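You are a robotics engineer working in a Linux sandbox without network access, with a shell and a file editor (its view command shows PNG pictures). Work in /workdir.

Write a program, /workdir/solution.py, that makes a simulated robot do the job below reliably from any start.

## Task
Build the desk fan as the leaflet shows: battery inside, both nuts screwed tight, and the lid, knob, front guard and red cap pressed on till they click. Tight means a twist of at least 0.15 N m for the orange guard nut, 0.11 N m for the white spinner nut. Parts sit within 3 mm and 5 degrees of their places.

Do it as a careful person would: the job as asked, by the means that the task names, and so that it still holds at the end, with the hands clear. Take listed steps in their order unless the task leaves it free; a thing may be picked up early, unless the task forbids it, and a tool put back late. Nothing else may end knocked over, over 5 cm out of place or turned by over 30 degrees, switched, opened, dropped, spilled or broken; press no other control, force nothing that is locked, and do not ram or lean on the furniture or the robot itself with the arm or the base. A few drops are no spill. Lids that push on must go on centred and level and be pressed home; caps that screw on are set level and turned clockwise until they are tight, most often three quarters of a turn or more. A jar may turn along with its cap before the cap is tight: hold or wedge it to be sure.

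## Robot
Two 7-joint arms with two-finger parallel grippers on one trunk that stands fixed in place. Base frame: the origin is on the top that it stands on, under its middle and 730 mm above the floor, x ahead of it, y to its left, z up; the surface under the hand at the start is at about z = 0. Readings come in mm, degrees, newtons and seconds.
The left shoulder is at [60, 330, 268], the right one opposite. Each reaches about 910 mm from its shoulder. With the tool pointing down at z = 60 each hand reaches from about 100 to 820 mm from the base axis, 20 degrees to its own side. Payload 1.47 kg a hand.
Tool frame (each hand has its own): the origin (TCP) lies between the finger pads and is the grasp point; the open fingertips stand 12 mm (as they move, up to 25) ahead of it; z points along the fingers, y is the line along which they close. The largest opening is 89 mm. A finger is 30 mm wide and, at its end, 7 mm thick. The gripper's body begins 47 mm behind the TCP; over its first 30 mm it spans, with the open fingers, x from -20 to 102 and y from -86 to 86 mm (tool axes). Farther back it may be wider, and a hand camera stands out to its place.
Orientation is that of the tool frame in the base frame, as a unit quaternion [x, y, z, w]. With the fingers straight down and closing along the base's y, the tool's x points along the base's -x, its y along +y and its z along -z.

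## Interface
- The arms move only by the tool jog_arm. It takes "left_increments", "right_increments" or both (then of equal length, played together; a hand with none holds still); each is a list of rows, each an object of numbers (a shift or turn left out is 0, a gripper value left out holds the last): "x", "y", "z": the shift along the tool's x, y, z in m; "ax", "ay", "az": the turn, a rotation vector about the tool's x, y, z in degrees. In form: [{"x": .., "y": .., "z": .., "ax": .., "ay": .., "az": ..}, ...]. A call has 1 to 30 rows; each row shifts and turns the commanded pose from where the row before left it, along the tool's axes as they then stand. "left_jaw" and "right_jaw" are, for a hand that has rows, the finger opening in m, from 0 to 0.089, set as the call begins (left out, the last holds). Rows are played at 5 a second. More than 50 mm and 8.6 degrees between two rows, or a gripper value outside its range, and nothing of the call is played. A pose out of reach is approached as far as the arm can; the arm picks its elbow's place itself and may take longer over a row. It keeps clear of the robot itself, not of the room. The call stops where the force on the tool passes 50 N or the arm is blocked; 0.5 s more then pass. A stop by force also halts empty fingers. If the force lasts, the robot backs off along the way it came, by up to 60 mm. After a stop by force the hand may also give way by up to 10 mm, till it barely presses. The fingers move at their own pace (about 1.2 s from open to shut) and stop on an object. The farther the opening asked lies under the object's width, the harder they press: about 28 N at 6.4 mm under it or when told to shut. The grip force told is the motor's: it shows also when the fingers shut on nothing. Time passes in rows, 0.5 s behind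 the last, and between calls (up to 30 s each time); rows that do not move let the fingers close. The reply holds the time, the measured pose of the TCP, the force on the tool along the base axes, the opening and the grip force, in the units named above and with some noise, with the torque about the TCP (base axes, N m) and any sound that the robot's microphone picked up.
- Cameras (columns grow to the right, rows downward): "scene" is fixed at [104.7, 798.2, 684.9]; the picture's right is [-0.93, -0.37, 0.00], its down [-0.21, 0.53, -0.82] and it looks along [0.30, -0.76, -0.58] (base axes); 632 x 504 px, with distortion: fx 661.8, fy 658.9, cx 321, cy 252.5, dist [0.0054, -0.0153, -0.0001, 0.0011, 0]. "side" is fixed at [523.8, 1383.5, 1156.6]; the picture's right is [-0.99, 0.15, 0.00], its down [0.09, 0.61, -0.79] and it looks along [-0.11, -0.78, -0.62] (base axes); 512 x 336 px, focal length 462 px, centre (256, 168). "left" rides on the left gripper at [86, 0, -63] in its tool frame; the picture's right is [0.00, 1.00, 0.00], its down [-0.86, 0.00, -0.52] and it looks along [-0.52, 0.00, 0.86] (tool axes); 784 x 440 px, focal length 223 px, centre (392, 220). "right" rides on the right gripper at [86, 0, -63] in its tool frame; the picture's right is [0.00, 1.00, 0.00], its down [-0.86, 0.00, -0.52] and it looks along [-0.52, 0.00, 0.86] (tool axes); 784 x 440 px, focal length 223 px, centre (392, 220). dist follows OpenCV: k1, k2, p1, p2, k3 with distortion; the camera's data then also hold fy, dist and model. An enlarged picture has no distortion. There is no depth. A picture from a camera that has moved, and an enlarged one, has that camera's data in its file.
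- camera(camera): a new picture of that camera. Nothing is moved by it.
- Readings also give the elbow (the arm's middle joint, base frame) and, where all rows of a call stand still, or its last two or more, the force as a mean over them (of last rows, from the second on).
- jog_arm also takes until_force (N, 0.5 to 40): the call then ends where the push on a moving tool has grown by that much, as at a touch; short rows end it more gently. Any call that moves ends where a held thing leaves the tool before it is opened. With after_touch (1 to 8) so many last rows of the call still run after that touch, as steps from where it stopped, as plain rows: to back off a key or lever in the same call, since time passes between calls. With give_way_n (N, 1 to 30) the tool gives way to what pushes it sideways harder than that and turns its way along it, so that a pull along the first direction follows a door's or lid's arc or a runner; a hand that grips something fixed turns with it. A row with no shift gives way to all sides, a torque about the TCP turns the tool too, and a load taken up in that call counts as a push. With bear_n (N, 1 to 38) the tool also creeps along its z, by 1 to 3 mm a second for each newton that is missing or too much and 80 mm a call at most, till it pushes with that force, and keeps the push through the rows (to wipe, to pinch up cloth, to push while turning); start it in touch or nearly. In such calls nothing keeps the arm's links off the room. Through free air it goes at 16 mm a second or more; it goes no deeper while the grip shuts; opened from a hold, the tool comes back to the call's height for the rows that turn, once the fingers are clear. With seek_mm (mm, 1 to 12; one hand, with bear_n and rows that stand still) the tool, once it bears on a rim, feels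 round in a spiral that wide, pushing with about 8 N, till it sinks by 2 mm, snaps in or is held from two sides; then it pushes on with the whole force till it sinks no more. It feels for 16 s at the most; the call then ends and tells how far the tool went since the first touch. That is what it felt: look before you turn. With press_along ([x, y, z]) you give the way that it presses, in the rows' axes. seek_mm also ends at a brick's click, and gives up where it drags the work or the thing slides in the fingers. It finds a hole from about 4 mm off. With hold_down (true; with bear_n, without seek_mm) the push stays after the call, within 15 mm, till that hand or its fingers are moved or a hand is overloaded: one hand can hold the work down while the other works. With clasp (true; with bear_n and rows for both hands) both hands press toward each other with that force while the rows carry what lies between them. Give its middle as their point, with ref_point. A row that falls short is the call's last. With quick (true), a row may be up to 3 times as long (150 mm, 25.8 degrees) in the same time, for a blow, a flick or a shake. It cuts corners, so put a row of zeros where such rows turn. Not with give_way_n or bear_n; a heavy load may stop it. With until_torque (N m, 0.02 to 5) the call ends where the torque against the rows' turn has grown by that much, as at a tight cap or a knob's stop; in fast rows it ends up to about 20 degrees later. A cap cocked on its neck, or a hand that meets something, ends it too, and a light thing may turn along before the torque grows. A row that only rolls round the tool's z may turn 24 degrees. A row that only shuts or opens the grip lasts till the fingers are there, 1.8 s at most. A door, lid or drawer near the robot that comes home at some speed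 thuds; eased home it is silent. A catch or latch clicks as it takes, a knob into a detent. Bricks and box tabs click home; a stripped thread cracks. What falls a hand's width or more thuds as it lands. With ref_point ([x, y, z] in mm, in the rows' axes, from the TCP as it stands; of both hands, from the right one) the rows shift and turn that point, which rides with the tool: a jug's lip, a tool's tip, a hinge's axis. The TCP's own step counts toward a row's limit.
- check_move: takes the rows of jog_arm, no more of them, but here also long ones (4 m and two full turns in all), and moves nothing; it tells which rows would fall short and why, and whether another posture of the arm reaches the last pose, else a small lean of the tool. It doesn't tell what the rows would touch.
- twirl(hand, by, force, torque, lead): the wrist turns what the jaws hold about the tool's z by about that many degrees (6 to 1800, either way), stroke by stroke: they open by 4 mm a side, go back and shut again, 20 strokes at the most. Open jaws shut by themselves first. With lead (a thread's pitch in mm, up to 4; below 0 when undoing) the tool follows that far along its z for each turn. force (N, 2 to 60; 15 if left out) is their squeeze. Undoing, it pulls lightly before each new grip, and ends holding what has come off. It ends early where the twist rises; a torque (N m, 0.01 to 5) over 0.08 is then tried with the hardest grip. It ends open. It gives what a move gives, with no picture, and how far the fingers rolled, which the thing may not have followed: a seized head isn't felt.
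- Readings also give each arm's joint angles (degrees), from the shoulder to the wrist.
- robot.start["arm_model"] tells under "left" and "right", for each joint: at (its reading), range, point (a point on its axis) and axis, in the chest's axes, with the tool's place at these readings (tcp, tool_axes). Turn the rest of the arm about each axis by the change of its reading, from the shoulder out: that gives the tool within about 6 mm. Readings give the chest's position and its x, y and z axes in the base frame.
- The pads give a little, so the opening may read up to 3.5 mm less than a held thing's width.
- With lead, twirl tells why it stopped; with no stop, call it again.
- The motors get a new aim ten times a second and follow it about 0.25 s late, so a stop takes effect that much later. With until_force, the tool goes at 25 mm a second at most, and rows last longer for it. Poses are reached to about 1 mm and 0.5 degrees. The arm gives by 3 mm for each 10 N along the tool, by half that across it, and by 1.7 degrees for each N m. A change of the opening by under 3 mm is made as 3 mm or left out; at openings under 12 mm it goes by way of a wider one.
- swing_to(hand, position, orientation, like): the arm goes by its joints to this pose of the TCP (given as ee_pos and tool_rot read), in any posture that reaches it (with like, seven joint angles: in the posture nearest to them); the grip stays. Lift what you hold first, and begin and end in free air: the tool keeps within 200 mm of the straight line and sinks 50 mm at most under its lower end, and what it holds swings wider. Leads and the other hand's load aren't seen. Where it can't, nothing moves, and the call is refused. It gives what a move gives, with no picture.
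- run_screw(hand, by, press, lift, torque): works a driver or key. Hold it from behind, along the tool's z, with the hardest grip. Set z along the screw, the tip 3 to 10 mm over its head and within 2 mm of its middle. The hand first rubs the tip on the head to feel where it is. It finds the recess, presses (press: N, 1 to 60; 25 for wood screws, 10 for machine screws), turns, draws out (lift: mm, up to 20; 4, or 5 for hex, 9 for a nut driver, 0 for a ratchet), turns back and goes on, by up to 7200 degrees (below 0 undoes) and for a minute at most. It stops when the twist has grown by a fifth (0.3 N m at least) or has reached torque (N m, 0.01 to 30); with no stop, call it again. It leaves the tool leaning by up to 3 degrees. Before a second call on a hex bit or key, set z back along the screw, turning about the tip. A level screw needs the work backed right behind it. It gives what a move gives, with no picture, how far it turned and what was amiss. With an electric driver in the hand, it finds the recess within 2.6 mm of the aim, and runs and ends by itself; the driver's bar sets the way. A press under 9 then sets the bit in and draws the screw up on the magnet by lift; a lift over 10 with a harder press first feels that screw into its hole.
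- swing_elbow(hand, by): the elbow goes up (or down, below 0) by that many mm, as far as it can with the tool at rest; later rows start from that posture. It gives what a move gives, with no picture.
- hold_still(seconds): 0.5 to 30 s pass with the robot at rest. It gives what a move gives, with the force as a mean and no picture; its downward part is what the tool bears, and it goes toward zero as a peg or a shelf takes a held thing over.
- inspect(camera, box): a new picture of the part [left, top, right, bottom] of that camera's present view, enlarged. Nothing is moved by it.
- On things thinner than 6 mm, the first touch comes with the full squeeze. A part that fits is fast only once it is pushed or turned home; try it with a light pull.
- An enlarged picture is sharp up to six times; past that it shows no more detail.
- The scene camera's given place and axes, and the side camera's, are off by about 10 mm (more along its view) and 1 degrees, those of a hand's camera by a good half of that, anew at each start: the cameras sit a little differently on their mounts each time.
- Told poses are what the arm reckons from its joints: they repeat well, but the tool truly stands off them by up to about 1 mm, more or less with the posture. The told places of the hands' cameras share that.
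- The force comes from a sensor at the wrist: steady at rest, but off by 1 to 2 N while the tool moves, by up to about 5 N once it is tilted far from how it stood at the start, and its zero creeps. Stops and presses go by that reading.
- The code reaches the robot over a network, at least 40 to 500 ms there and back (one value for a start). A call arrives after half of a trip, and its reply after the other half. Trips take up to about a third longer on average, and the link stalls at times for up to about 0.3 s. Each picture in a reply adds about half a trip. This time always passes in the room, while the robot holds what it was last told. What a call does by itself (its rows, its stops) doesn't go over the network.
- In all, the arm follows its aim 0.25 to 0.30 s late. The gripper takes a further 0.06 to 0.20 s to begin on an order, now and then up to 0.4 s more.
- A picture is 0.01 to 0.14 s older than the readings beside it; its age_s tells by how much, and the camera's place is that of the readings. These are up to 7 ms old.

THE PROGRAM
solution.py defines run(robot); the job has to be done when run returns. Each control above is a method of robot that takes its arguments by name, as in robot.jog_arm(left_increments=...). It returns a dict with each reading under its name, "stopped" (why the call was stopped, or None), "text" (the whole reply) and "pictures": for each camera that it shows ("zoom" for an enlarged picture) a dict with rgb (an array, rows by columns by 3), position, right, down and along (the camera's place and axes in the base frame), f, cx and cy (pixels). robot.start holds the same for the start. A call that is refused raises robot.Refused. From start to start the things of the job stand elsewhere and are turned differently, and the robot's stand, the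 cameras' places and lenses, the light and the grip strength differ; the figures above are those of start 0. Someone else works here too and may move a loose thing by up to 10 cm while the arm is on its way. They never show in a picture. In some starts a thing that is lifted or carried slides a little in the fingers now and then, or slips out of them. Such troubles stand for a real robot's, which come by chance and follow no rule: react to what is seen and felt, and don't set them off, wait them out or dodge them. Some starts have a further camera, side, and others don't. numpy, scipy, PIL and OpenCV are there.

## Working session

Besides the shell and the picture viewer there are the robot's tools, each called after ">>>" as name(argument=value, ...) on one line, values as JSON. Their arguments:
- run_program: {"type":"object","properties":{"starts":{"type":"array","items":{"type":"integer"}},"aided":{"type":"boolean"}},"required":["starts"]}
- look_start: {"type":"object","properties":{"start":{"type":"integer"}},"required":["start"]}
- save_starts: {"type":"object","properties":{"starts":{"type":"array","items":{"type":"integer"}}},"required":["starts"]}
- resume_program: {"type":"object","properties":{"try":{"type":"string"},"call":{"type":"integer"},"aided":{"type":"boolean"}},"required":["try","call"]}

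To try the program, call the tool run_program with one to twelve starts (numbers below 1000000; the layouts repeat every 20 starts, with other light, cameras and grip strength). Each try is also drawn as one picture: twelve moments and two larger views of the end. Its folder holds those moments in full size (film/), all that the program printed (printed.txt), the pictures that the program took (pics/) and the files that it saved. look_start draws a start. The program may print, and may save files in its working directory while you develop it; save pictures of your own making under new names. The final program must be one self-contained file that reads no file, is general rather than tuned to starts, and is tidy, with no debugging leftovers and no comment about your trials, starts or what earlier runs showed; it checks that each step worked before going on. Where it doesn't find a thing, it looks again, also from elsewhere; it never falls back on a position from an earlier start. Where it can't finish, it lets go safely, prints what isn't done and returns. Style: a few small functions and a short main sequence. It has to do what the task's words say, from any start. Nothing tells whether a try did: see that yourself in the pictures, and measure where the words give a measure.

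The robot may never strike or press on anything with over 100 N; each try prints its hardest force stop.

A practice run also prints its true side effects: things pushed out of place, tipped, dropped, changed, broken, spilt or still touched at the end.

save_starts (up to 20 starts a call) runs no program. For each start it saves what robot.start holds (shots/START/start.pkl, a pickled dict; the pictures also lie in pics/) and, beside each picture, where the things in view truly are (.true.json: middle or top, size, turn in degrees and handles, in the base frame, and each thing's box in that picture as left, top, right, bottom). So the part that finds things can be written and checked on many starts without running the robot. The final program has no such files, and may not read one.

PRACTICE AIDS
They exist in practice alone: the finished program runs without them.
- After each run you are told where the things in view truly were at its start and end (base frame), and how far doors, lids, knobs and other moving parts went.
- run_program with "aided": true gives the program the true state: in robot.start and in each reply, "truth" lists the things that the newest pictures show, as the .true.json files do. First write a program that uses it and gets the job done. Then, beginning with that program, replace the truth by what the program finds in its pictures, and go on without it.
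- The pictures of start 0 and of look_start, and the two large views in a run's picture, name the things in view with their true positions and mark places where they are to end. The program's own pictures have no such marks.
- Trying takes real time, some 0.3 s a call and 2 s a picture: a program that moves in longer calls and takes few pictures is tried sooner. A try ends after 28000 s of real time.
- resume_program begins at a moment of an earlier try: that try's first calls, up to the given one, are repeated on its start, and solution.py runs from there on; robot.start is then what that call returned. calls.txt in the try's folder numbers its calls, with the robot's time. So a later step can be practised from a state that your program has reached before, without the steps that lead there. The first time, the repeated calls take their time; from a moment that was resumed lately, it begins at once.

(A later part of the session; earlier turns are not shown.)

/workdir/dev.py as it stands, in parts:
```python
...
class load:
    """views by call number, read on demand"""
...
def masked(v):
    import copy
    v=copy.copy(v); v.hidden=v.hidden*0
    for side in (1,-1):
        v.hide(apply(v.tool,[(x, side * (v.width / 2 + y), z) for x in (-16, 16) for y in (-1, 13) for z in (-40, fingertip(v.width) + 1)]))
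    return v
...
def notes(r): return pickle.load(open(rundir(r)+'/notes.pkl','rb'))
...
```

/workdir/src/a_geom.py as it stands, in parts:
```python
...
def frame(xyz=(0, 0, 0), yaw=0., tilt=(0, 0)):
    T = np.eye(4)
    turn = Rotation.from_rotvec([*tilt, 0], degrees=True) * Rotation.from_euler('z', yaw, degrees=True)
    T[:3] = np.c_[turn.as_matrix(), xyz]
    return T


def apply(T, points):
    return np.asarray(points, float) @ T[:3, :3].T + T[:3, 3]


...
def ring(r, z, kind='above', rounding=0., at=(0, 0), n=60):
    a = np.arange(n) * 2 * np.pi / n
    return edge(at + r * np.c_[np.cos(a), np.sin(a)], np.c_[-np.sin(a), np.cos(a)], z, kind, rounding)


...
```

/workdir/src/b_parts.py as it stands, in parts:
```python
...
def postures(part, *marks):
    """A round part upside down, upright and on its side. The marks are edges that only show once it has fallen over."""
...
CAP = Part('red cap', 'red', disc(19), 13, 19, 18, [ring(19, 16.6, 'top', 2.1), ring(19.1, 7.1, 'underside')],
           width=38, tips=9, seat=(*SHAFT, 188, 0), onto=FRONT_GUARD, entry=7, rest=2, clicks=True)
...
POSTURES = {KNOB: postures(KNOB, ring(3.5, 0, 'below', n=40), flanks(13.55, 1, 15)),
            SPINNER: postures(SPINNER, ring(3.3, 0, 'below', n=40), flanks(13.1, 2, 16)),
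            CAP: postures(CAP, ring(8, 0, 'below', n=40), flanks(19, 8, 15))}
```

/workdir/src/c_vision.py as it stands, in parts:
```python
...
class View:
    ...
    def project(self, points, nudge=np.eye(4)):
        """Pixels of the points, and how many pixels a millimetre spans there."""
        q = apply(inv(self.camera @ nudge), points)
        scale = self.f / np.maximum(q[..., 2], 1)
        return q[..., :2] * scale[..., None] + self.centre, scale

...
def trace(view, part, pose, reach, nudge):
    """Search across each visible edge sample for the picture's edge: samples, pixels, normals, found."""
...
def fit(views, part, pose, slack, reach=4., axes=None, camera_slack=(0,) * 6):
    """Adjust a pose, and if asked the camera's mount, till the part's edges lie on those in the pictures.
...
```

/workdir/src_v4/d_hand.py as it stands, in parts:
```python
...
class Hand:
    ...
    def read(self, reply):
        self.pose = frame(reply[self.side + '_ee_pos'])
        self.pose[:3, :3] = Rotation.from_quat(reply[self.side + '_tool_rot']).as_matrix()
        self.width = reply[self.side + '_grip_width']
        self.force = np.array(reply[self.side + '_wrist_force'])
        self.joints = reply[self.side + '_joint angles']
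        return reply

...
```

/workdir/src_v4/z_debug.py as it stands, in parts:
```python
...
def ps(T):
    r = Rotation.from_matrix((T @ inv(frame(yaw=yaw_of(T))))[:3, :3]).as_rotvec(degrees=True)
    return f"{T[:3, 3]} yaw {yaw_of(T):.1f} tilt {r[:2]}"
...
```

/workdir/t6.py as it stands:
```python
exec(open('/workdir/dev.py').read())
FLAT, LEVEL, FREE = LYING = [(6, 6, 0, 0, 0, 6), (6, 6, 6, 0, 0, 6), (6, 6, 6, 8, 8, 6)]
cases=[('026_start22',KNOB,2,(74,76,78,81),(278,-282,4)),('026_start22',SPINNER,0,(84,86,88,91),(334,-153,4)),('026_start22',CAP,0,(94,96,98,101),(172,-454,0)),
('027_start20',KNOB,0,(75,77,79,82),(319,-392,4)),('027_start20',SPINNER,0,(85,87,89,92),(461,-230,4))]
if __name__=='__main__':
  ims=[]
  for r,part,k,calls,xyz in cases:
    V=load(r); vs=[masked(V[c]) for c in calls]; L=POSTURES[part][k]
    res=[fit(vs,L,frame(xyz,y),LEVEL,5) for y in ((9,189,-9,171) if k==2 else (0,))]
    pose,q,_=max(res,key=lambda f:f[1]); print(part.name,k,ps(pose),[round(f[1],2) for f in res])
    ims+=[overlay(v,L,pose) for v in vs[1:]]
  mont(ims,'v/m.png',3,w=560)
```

View /workdir/v/m.png

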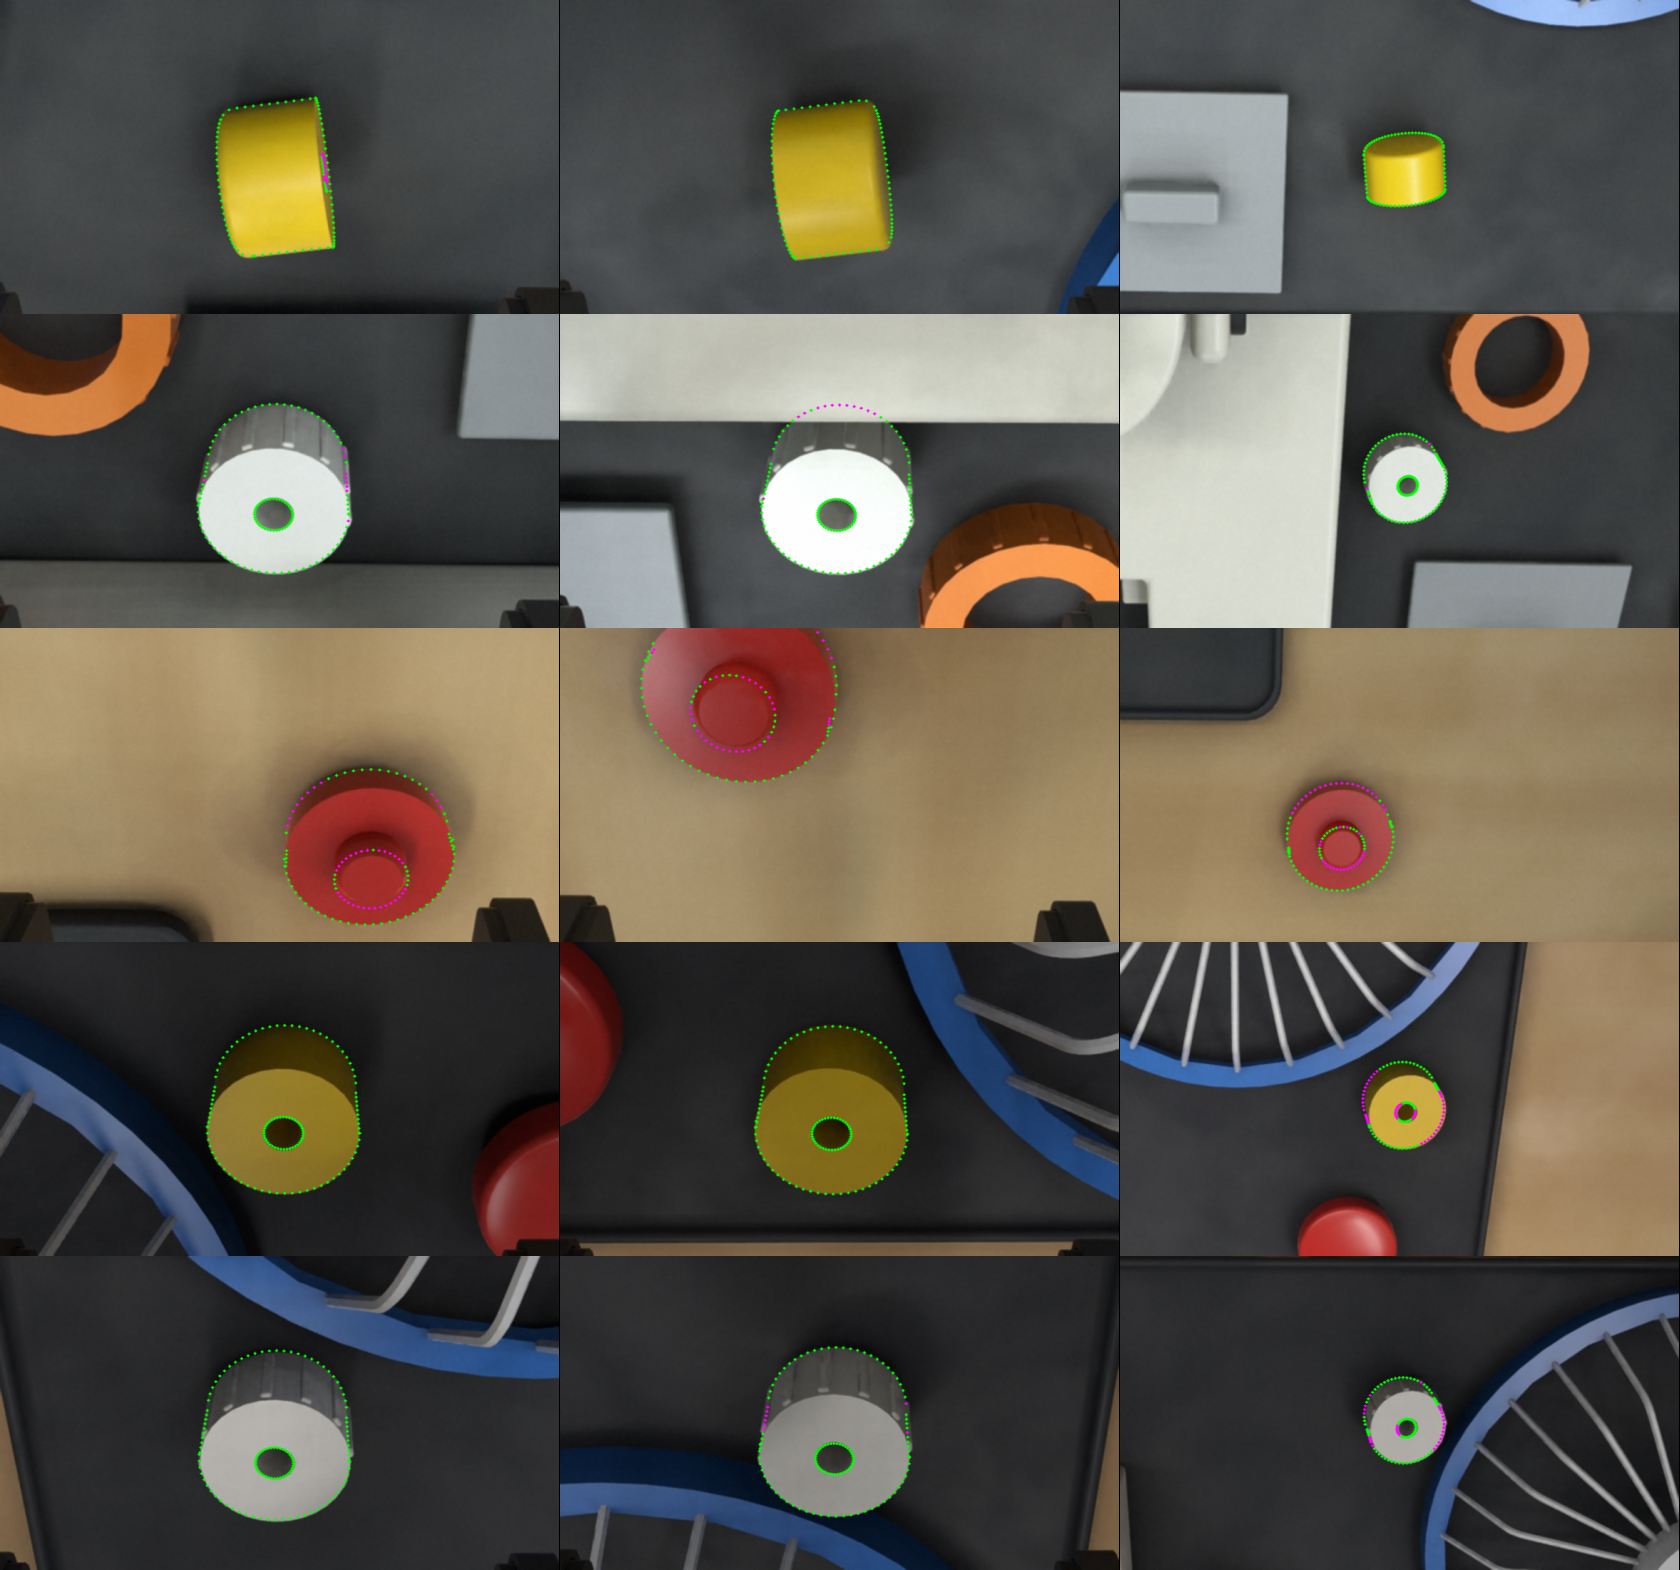

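```bash
cd /workdir; cat > t7.py <<'E'
exec(open('/workdir/t6.py').read().split("if __name__")[0])
V=load('026_start22'); vs=[masked(V[c]) for c in (94,96,98,101)]
pose=frame((171.99,-454.24,-.28))
def q(edges,pose=pose):
    L=postures(replace(CAP,edges=edges))[0]; out=[]
    for v in vs:
        pts,t,a,f=trace(v,L,pose,.7,np.eye(4))
        if not len(pts): out.append((0,0)); continue
        uv,sc=v.project(apply(pose,pts)); m=((uv-t)*a).sum(1)/sc
        out.append((np.mean(f&(abs(m)<.5)),np.median(m[f]) if f.any() else 0))
    return np.array(out).T.ravel()
for r in (6.2,6.5,6.8,7.1,7.4,7.7): print('tip',r,q([ring(r,0,'below',n=40)]))
for r in (7.6,7.9,8.2,8.5):
    for z in (1,2,7.1): print('stem',r,z,q([ring(r,z,'below',n=40)]))
for r in (18.8,19.1): print('face',r,q([ring(r,7.1,'below',n=40)]))
for z in (15.5,16,16.6,17.2,18):
    for k in (2.1,3,4): print('top',z,k,q([ring(19,z,'top',k)]))
im=[cv2.resize(v.pic['rgb'][:,:,::-1],None,fx=1,fy=1) for v in vs[1:3]]
cv2.imwrite('v/m.png',np.hstack([cv2.resize(im[0][170:440,370:670],None,fx=2,fy=2),cv2.resize(im[1][0:270,90:390],None,fx=2,fy=2)]))
E
python3 t7.py
```

```text
tip 6.2 [ 0.78  0.75  0.93  1.   -0.18 -0.23 -0.26 -0.26]
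tip 6.5 [ 0.78  0.8   0.95  1.    0.    0.01 -0.04  0.03]
tip 6.8 [0.8  0.8  0.95 1.   0.24 0.25 0.22 0.33]
tip 7.1 [0.45 0.38 0.57 0.42 0.49 0.51 0.19 0.56]
tip 7.4 [ 0.35  0.47  0.6   0.72  0.33  0.22  0.35 -0.15]
tip 7.7 [0.35 0.3  0.35 0.88 0.18 0.41 0.39 0.13]
stem 7.6 1 [ 0.57  0.42  0.7   0.85 -0.01  0.02  0.02 -0.04]
stem 7.6 2 [ 0.47  0.47  0.65  0.82 -0.19 -0.05 -0.31 -0.21]
stem 7.6 7.1 [ 0.6   0.57  0.62  0.68 -0.23 -0.26 -0.31 -0.3 ]
stem 7.9 1 [0.6  0.45 0.7  0.85 0.19 0.06 0.27 0.23]
stem 7.9 2 [ 0.55  0.53  0.68  0.85 -0.09 -0.17 -0.08 -0.12]
stem 7.9 7.1 [ 0.62  0.62  0.57  0.7  -0.   -0.01 -0.05 -0.02]
stem 8.2 1 [0.35 0.35 0.38 0.57 0.45 0.35 0.46 0.42]
stem 8.2 2 [0.53 0.55 0.82 0.88 0.08 0.04 0.19 0.12]
stem 8.2 7.1 [0.68 0.68 0.62 0.78 0.23 0.21 0.19 0.26]
stem 8.5 1 [0.15 0.23 0.3  0.38 0.58 0.45 0.07 0.33]
stem 8.5 2 [0.5  0.53 0.53 0.5  0.23 0.23 0.43 0.4 ]
stem 8.5 7.1 [0.45 0.47 0.55 0.35 0.45 0.47 0.14 0.5 ]
face 18.8 [ 1.    1.    1.    0.97 -0.27 -0.25 -0.28 -0.22]
face 19.1 [ 1.    1.    1.    1.    0.    0.02 -0.01  0.06]
top 15.5 2.1 [ 0.52  0.52  0.5   0.36  0.32  0.35 -0.06 -0.07]
top 15.5 3 [ 0.11  0.15  0.5   0.36  0.66  0.63 -0.09 -0.09]
top 15.5 4 [ 0.18  0.22  0.56  0.32 -0.05 -0.15  0.05  0.09]
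top 16 2.1 [ 0.52  0.52  0.5   0.32  0.09  0.18 -0.07 -0.12]
top 16 3 [ 0.52  0.48  0.5   0.36  0.4   0.41 -0.16  0.07]
top 16 4 [ 0.14  0.19  0.44  0.32  0.74  0.34 -0.01  0.08]
top 16.6 2.1 [ 0.52  0.59  0.5   0.29 -0.17 -0.02 -0.1  -0.12]
top 16.6 3 [ 0.56  0.63  0.5   0.36  0.12  0.12 -0.06 -0.08]
top 16.6 4 [ 0.46  0.26  0.56  0.36  0.47  0.51 -0.07  0.07]
top 17.2 2.1 [ 0.41  0.56  0.    0.25 -0.42 -0.23  0.   -0.14]
top 17.2 3 [ 0.56  0.59  0.38  0.36 -0.13  0.03  0.13 -0.11]
top 17.2 4 [ 0.57  0.52  0.56  0.36  0.17  0.25 -0.12  0.07]
top 18 2.1 [ 0.04  0.07  0.    0.21 -0.68 -0.59  0.   -0.18]
top 18 3 [ 0.3   0.56  0.    0.25 -0.45 -0.29  0.   -0.14]
top 18 4 [ 0.57  0.63  0.5   0.36 -0.14  0.03 -0.33 -0.1 ]
```

View /workdir/v/m.png

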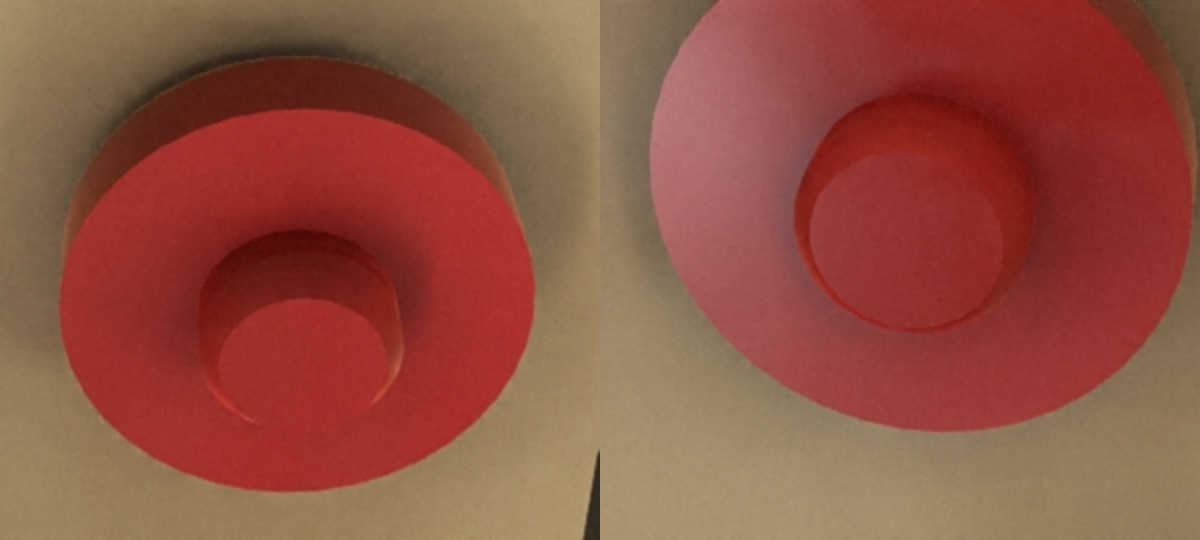

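```bash
cd /workdir; sed -i "s/ring(8, 0, 'below', n=40), flanks(19, 8, 15)/ring(6.5, 0, 'below', n=40), ring(19.1, 7.1, 'below'), flanks(19, 8, 15)/" src/b_parts.py
cat > t8.py <<'E'
exec(open('/workdir/t6.py').read().split("if __name__")[0])
import time
def best_fit(view, part, guesses, slack, reach=4.):
    return max((fit([view], part, guess, slack, reach)[:2] for guess in guesses), key=lambda found: found[1], default=(None, 0))
def ident(v,part,guess):
    return [best_fit(v, L, [guess @ frame(yaw=yaw) for yaw in range(0, L.period or 1, 20)], LEVEL, 6) for L in POSTURES[part]]
for r,part,k,calls,xyz in cases:
    V=load(r)
    for c in calls:
        t=time.time(); f=ident(masked(V[c]),part,frame(np.add(xyz,(1.5,-1.5,0))*(1,1,0)+(0,0,4)))
        print('TUMBLED',part.name,k,c,np.array([x[1] for x in f]),ps(f[k][0])[:42],round(time.time()-t,1))
P={p.name:p for p in POSTURES}
for name,part in P.items():
    out=[]
    for d in sorted(glob.glob('runs/025*')+glob.glob('runs/022*')):
        r=os.path.basename(d)
        try: V=load(r); n=[n for n in notes(r) if n['part']==name][0]
        except Exception as e: continue
        f=ident(masked(V[n['call']]),part,n['guess']); out.append([x[1] for x in f])
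    out=np.array(out); print(name,len(out)); print(out.T)
E
OMP_NUM_THREADS=1 python3 t8.py
```

```text
TUMBLED knob 2 74 [0.39 0.53 1.  ] [ 278.55 -282.      4.44] yaw -171.2 tilt  1.9
TUMBLED knob 2 76 [0.31 0.41 0.94] [ 277.82 -280.8     2.3 ] yaw 8.5 tilt [0. 1.2
TUMBLED knob 2 78 [0.31 0.33 1.  ] [ 277.84 -282.04    3.6 ] yaw -171.4 tilt  1.1
TUMBLED knob 2 81 [0.35 0.35 1.  ] [ 278.05 -281.6     4.13] yaw -171.4 tilt  1.0
TUMBLED spinner nut 0 84 [0.99 1.   0.7 ] [ 334.49 -153.15    4.46] yaw 0.0 tilt [0. 1.1
TUMBLED spinner nut 0 86 [0.99 1.   0.67] [ 333.99 -153.58    4.49] yaw 0.0 tilt [0. 1.2
TUMBLED spinner nut 0 88 [0.91 0.81 0.76] [ 334.28 -152.46    4.75] yaw 0.0 tilt [0. 1.1
TUMBLED spinner nut 0 91 [0.97 0.98 0.6 ] [ 334.63 -152.91    4.95] yaw 0.0 tilt [0. 1.1
TUMBLED red cap 0 94 [0.88 0.78 0.63] [ 171.76 -454.32   -0.37] yaw 0.0 tilt [0. 1.0
TUMBLED red cap 0 96 [0.89 0.76 0.6 ] [ 171.89 -454.06   -0.44] yaw 0.0 tilt [0. 1.1
TUMBLED red cap 0 98 [0.91 0.83 0.46] [ 172.01 -454.36   -0.45] yaw 0.0 tilt [0. 1.1
TUMBLED red cap 0 101 [0.89 0.69 0.42] [ 171.57 -454.31   -1.31] yaw 0.0 tilt [0. 1.1
TUMBLED knob 0 75 [1.   1.   0.58] [ 318.52 -392.25    4.54] yaw 0.0 tilt [0. 1.1
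TUMBLED knob 0 77 [1.   1.   0.57] [ 318.05 -392.5     4.55] yaw 0.0 tilt [0. 1.1
TUMBLED knob 0 79 [1.   1.   0.56] [ 317.9  -391.59    4.61] yaw 0.0 tilt [0. 1.2
TUMBLED knob 0 82 [0.99 1.   0.42] [ 317.89 -392.81    4.24] yaw 0.0 tilt [0. 1.0
TUMBLED spinner nut 0 85 [1.  1.  0.7] [ 461.15 -229.71    4.74] yaw 0.0 tilt [0. 1.1
TUMBLED spinner nut 0 87 [1.  1.  0.7] [ 460.72 -229.56    4.53] yaw 0.0 tilt [0. 1.1
TUMBLED spinner nut 0 89 [0.98 1.   0.68] [ 460.81 -229.54    4.74] yaw 0.0 tilt [0. 1.1
TUMBLED spinner nut 0 92 [0.97 1.   0.55] [ 461.   -230.22    4.91] yaw 0.0 tilt [0. 1.0
knob 24
[[0.67 0.67 0.67 0.67 0.67 0.67 0.68 0.67 0.67 0.67 0.67 0.67 0.67 0.67 0.67 0.67 0.67 0.67 0.67 0.67 0.67 0.67 0.67 0.67]
 [1.   1.   1.   1.   1.   1.   1.   1.   1.   1.   1.   1.   1.   1.   1.   1.   1.   1.   1.   1.   1.   1.   1.   1.  ]
 [0.61 0.59 0.59 0.6  0.56 0.57 0.61 0.56 0.6  0.6  0.56 0.62 0.6  0.59 0.62 0.6  0.6  0.61 0.57 0.59 0.61 0.58 0.57 0.59]]
spinner nut 24
[[0.65 0.65 0.65 0.66 0.65 0.64 0.64 0.64 0.65 0.68 0.64 0.66 0.68 0.65 0.65 0.76 0.68 0.66 0.66 0.65 0.64 0.62 0.68 0.65]
 [1.   1.   1.   1.   1.   1.   1.   1.   1.   1.   1.   1.   1.   1.   1.   1.   1.   1.   1.   1.   1.   1.   1.   1.  ]
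 [0.66 0.64 0.67 0.71 0.68 0.69 0.65 0.7  0.62 0.75 0.62 0.68 0.72 0.57 0.61 0.62 0.75 0.62 0.68 0.7  0.74 0.67 0.68 0.62]]
red cap 24
[[0.75 0.77 0.76 0.7  0.75 0.76 0.75 0.75 0.73 0.75 0.74 0.76 0.74 0.75 0.76 0.75 0.75 0.74 0.75 0.75 0.75 0.74 0.74 0.75]
 [1.   1.   1.   1.   1.   1.   1.   1.   1.   1.   1.   1.   1.   1.   1.   1.   1.   1.   1.   1.   1.   1.   1.   1.  ]
 [0.81 0.8  0.86 0.71 0.77 0.84 1.   0.84 1.   0.86 0.66 0.76 0.74 0.7  0.64 0.69 0.83 0.71 0.8  0.79 1.   0.79 0.84 1.  ]]
```

```bash
cd /workdir; cat > t9.py <<'E'
exec(open('/workdir/t8.py').read().split("for r,part,k")[0])
for d in sorted(glob.glob('runs/022*'))[5:9]:
    r=os.path.basename(d); V=load(r); n=[n for n in notes(r) if n['part']=='red cap'][0]
    v=masked(V[n['call']]); f=ident(v,CAP,n['guess']); print(r,ps(n['guess']),ps(f[2][0]),f[2][1],len(trace(v,POSTURES[CAP][2],f[2][0],.7,np.eye(4))[0]), v.camera[:3,3])
E
python3 t9.py; grep -n -A12 "SETBACK" runs/025_start35/log.txt | cut -c1-200 | head -70
```

```text
022_start25 [ 213.08 -379.43    4.  ] yaw 0.0 tilt [0. 0.] [ 212.24 -377.57   -1.52] yaw -86.6 tilt [0. 0.] 0.8428571428571429 70 [195.02 -62.41 351.95]
022_start26 [ 262.93 -360.27    4.  ] yaw 0.0 tilt [0. 0.] [ 263.7  -359.8    -1.94] yaw -86.4 tilt [0. 0.] 1.0 70 [244.17 -48.12 336.11]
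022_start27 [ 213.64 -309.9     4.  ] yaw 0.0 tilt [0. 0.] [ 213.03 -308.59   -2.06] yaw -87.5 tilt [0. 0.] 0.8428571428571429 70 [200.78  -1.84 342.72]
022_start28 [ 227.76 -428.2     4.  ] yaw 0.0 tilt [0. 0.] [ 228.01 -428.46   -3.09] yaw -85.0 tilt [0. 0.] 1.0 70 [ 199.57 -106.5   348.05]
173:[170   277s] SETBACK the lid did not go onto its seat
174-[170   277s] CHECKPOINT 170
175-[171   279s] jog_a r  -> [225.6, 24.5, 268.6] y-90.6 t1.7 j [-15, 126, -24] el [49, -354, 565] w 12.0 24.2 F [0.0, 0.5, -0.3] M [-0.09, -0.02, -0.02]  
176-[172   281s] jog_a r  -> [231.0, -154.3, 269.7] y-91.1 t1.6 j [-47, 147, -35] el [-24, -489, 505] w 12.0 24.0 F [0.1, 0.8, -0.3] M [-0.12, 0.0, -0.01]  
177-[173   284s] jog_a r  -> [227.5, -157.7, 60.7] y-90.6 t1.0 j [-27, 173, -35] el [25, -412, 552] w 12.0 24.0 F [-0.1, 0.6, -0.5] M [-0.11, 0.0, -0.01]  
178-[174   286s] jog_a r {'until_force': 4.5} -> [227.6, -158.1, 45.8] y-91.1 t1.2 j [-22, 174, -35] el [37, -393, 558] w 12.0 23.9 F [-0.1, 0.5, -0.4] M [-0.08, -0.02, -0.01] stopped in row 8 (right 
179-[175   289s] jog_a r {'right_jaw': 0.02} -> [227.7, -157.9, 45.8] y-91.1 t1.5 j [-22, 173, -35] el [38, -392, 558] w 20.1 0.0 F [0.0, 0.6, 0.0] M [-0.08, -0.02, -0.02]  
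180-[176   290s] jog_a r  -> [227.9, -157.3, 70.8] y-91.1 t1.5 j [-29, 172, -35] el [19, -419, 549] w 20.1 0.0 F [0.0, 0.5, -0.3] M [-0.09, 0.0, -0.02]  
181-[177   292s] jog_a r {'right_jaw': 0.026} -> [228.4, -157.3, 90.7] y-91.1 t1.5 j [-34, 171, -35] el [7, -437, 541] w 26.1 0.1 F [0.1, 0.6, -0.3] M [-0.1, 0.01, -0.02]  
182-[178   292s]    fit lid [ 227.5  -158.21    4.  ] yaw 89.0 tilt [0. 0.] q *0.94 0.95 0.95 moved [ 3.71 -5.98  0.  ]
183-[179   292s]    fit knob [ 214.23 -240.38    4.  ] yaw 0.0 tilt [0. 0.] q *1.00 1.00 1.00 moved [0.66 0.08 0.  ]
184-[179   292s] seat [   5.65 -180.42  -29.5 ] 0.0
185-[179   292s] grasp [ 227.5  -158.21   39.42] yaw -91.0 tilt [0. 0.] room 50.1857537320643
--
526:[470  1111s] SETBACK stopped in row 9 (right hand): the held thing left the tool; the commanded pose is now the measured one
527-[470  1111s] CHECKPOINT 470
528-[471  1114s] jog_a r {'right_jaw': 0.046} -> [358.0, 1.3, 268.5] y-135.6 t14.9 j [8, 100, 6] el [130, -278, 553] w 45.6 0.2 F [0.0, 0.8, 0.6] M [-0.11, -0.03, 0.0]  
529-[472  1114s]    fit red cap [381.88  23.72 260.38] yaw 29.7 tilt [ -7.48 -15.7 ] q 0.36 0.36 0.56 0.36 0.50 *0.73 moved [29.18 27.08 26.58]
530-[472  1114s] seat [28.15 23.88 68.38] 17.377116681261956
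531-[472  1114s] grasp [377.66  25.15 295.3 ] yaw 149.9 tilt [ 0.08 -2.74] room 287.3582097284984
532-[473  1119s] jog_a r {'right_jaw': 0.052} -> [375.3, 25.6, 340.6] y150.1 t3.0 j [-3, 102, 79] el [81, -295, 563] w 51.6 0.0 F [-0.2, 0.7, 0.3] M [-0.11, -0.04, -0.02]  
533-[474  1119s]    fit red cap [377.51  19.5  252.75] yaw 27.5 tilt [-26.51 -21.84] q 0.42 0.47 0.55 0.45 0.52 *0.71 moved [-4.37 -4.22 -7.63]
534:[474  1119s] SETBACK the red cap has moved
535-[474  1119s] CHECKPOINT 474
536-[475  1122s] jog_a r {'right_jaw': 0.0516} -> [375.3, 25.6, 340.7] y150.1 t3.0 j [-3, 102, 79] el [81, -295, 563] w 51.6 0.0 F [-0.3, 0.5, 0.2] M [-0.09, -0.04, -0.02]  
537-[476  1122s]    fit red cap [377.67  19.43 252.86] yaw 27.5 tilt [-26.51 -21.84] q *0.66 0.68 0.71 0.64 0.73 0.68 moved [ 0.16 -0.07  0.11]
538-[476  1122s] seat [23.94 19.59 60.86] 34.342988898855126
539-[476  1122s] grasp [370.43  29.02 287.77] yaw -47.9 tilt [-8.79 -5.65] room 255.51639411741
540-[477  1129s] jog_a r {'right_jaw': 0.052} -> [365.3, 35.5, 332.6] y-48.1 t10.3 j [3, 96, -74] el [105, -281, 558] w 51.6 0.1 F [-0.2, 1.0, 0.6] M [-0.15, -0.01, -0.03]  
541-[478  1129s]    fit red cap [349.79  49.35 307.62] yaw 27.5 tilt [-26.51 -21.84] q 0.21 0.22 0.31 0.29 *0.33 0.46 moved [-27.88  29.92  54.76]
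542:[478  1129s] SETBACK the red cap is not where it was expected
543-[478  1129s] CHECKPOINT 478
544-[479  1132s] jog_a r {'right_jaw': 0.0516} -> [365.4, 35.5, 332.7] y-48.1 t10.3 j [3, 96, -74] el [105, -281, 558] w 51.6 0.1 F [-0.1, 1.1, 0.6] M [-0.17, -0.01, -0.04]  
545-[480  1132s]    fit red cap [376.81  19.69 252.35] yaw 27.5 tilt [-26.51 -21.84] q 0.22 0.21 0.22 *0.28 0.42 0.38 moved [-0.86  0.26 -0.51]
546-[481  1136s] jog_a r  -> [286.2, -0.7, 288.6] y0.1 t0.3 j [-18, 123, -132] el [11, -327, 562] w 51.6 0.0 F [-0.3, 1.0, 0.3] M [-0.16, -0.04, -0.02]  
547-[483  1138s] jog_a r  -> [285.6, -200.5, 288.4] y0.1 t0.3 j [-44, 143, -156] el [-99, -381, 514] w 51.6 0.1 F [0.1, 0.9, 0.1] M [-0.16, 0.02, -0.02]  
548-[485  1145s] jog_a r  -> [301.8, -200.8, 288.7] y180.0 t0.1 j [-57, 140, -7] el [-117, -190, 462] w 51.6 0.1 F [-0.2, 0.5, 0.3] M [-0.1, -0.03, -0.02]  
549-[487  1145s]    fit red cap [  85.65 -216.98   40.  ] yaw 0.0 tilt [0. 0.] q *0.62 0.63 0.75 0.37 moved [-0.38  1.54  0.  ]
550-[489  1148s] jog_a r  -> [301.6, -261.2, 288.7] y-179.9 t0.1 j [-57, 143, -14] el [-112, -189, 466] w 51.6 0.1 F [-0.1, 0.8, 0.3] M [-0.14, -0.01, -0.02]  
551-[490  1148s] confirm [  39.41 -219.21   -2.86] yaw 0.0 tilt [0.11 0.11] 0.9663865546218487
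552-[490  1148s] seat [-314.32 -219.05 -194.86] 0.15318755073857018
553-[490  1148s] grasp [  36.94 -209.82   32.77] yaw -75.0 tilt [-23.07  -6.11] room 63.90941440737615
554-[491  1152s] jog_a r {'right_jaw': 0.052} -> [14.2, -114.6, 253.6] y-76.0 t23.9 j [-67, 135, -52] el [-196, -384, 410] w 51.6 0.0 F [-0.3, 0.5, 0.6] M [-0.06, -0.03, 0.0]  
--
556:[492  1153s] SETBACK the hand fell short of its goal
557-[492  1153s] CHECKPOINT 492
558-[493  1156s] jog_a r {'right_jaw': 0.0516} -> [14.8, -116.1, 250.2] y-76.1 t23.9 j [-68, 136, -52] el [-197, -386, 408] w 51.6 0.2 F [-0.2, 0.6, 0.7] M [-0.06, -0.02, -0.01]  
559-[494  1156s]    fit red cap [  39.41 -219.21   -2.86] yaw 0.0 tilt [0.11 0.11] q  moved [0. 0. 0.]
560-[495  1157s] jog_a r  -> [13.5, -108.7, 268.2] y-76.1 t23.8 j [-66, 132, -52] el [-194, -377, 415] w 51.6 0.1 F [-0.1, 0.4, 0.6] M [-0.04, -0.01, -0.03]  
561-[496  1162s] jog_a r  -> [285.4, -0.1, 288.1] y0.3 t0.2 j [-19, 123, -134] el [1, -319, 560] w 51.6 0.0 F [-0.5, 0.6, 0.2] M [-0.1, -0.07, -0.02]  
562-[498  1164s] jog_a r  -> [284.8, -200.7, 289.0] y-0.1 t0.3 j [-45, 143, -159] el [-107, -363, 512] w 51.6 0.1 F [-0.3, 0.9, 0.3] M [-0.17, -0.04, -0.02]  
563-[500  1170s] jog_a r  -> [301.1, -200.5, 289.1] y180.0 t0.5 j [-61, 139, -12] el [-111, -162, 444] w 51.6 0.0 F [0.0, 1.0, 0.0] M [-0.17, 0.0, -0.02]  
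564-[502  1170s]    fit red cap [  85.17 -217.89   40.  ] yaw 0.0 tilt [0. 0.] q *0.63 0.59 0.67 0.49 moved [-0.86  0.64  0.  ]
565-[504  1174s] jog_a r  -> [300.7, -260.1, 289.3] y180.0 t0.3 j [-60, 142, -19] el [-104, -163, 452] w 51.6 0.1 F [-0.1, 0.7, 0.1] M [-0.13, -0.01, -0.01]  
566-[505  1174s] confirm [  41.18 -219.35   -1.06] yaw 0.0 tilt [-0.   -0.39] 0.9491525423728814
567-[505  1174s] seat [-312.56 -219.19 -193.06] 0.3927401977307708
568-[505  1174s] grasp [  38.4  -209.89   34.52] yaw -75.1 tilt [-23.19  -6.58] room 63.35500422951358
--
571:[507  1180s] SETBACK the hand fell short of its goal
572-[507  1180s] CHECKPOINT 507
573-[508  1182s] jog_a r {'right_jaw': 0.0516} -> [14.2, -116.8, 251.7] y-76.0 t24.2 j [-73, 135, -57] el [-212, -371, 383] w 51.6 0.0 F [-0.2, 1.0, 0.7] M [-0.11, -0.01, -0.02]  
574-[509  1182s]    fit red cap [  41.18 -219.35   -1.06] yaw 0.0 tilt [-0.   -0.39] q  moved [0. 0. 0.]
575-[510  1184s] jog_a r  -> [12.6, -109.0, 268.1] y-76.0 t24.2 j [-70, 132, -56] el [-205, -367, 398] w 51.6 0.1 F [-0.4, 0.9, 0.5] M [-0.12, -0.05, 0.0]  
576-[511  1188s] jog_a r  -> [286.5, -1.8, 288.1] y0.0 t0.3 j [-20, 122, -135] el [-4, -313, 558] w 51.6 0.0 F [-0.4, 0.4, 0.1] M [-0.08, -0.05, -0.01]  
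577-[513  1191s] jog_a r  -> [284.8, -199.8, 287.8] y-0.5 t0.3 j [-46, 143, -160] el [-113, -352, 509] w 51.6 0.1 F [-0.3, 0.8, 0.1] M [-0.13, -0.06, -0.01]  
578-[515  1197s] jog_a r  -> [301.8, -201.3, 290.8] y-179.7 t0.3 j [-64, 138, -14] el [-105, -146, 433] w 51.6 0.0 F [-0.2, 0.9, 0.2] M [-0.15, -0.04, -0.01]  
579-[517  1197s]    fit red cap [  85.02 -217.39   40.  ] yaw 0.0 tilt [0. 0.] q *0.63 0.68 0.77 0.39 moved [-1.01  1.13  0.  ]
580-[519  1200s] jog_a r  -> [301.5, -261.2, 290.5] y-179.7 t0.0 j [-62, 142, -22] el [-97, -147, 443] w 51.6 0.1 F [-0.3, 0.9, 0.3] M [-0.16, -0.03, -0.02]  
581-[520  1200s] confirm [  42.03 -219.59   -0.13] yaw 0.0 tilt [ 0.08 -0.6 ] 0.940677966101695
582-[520  1200s] seat [-311.7  -219.43 -192.13] 0.6080832942676817
```

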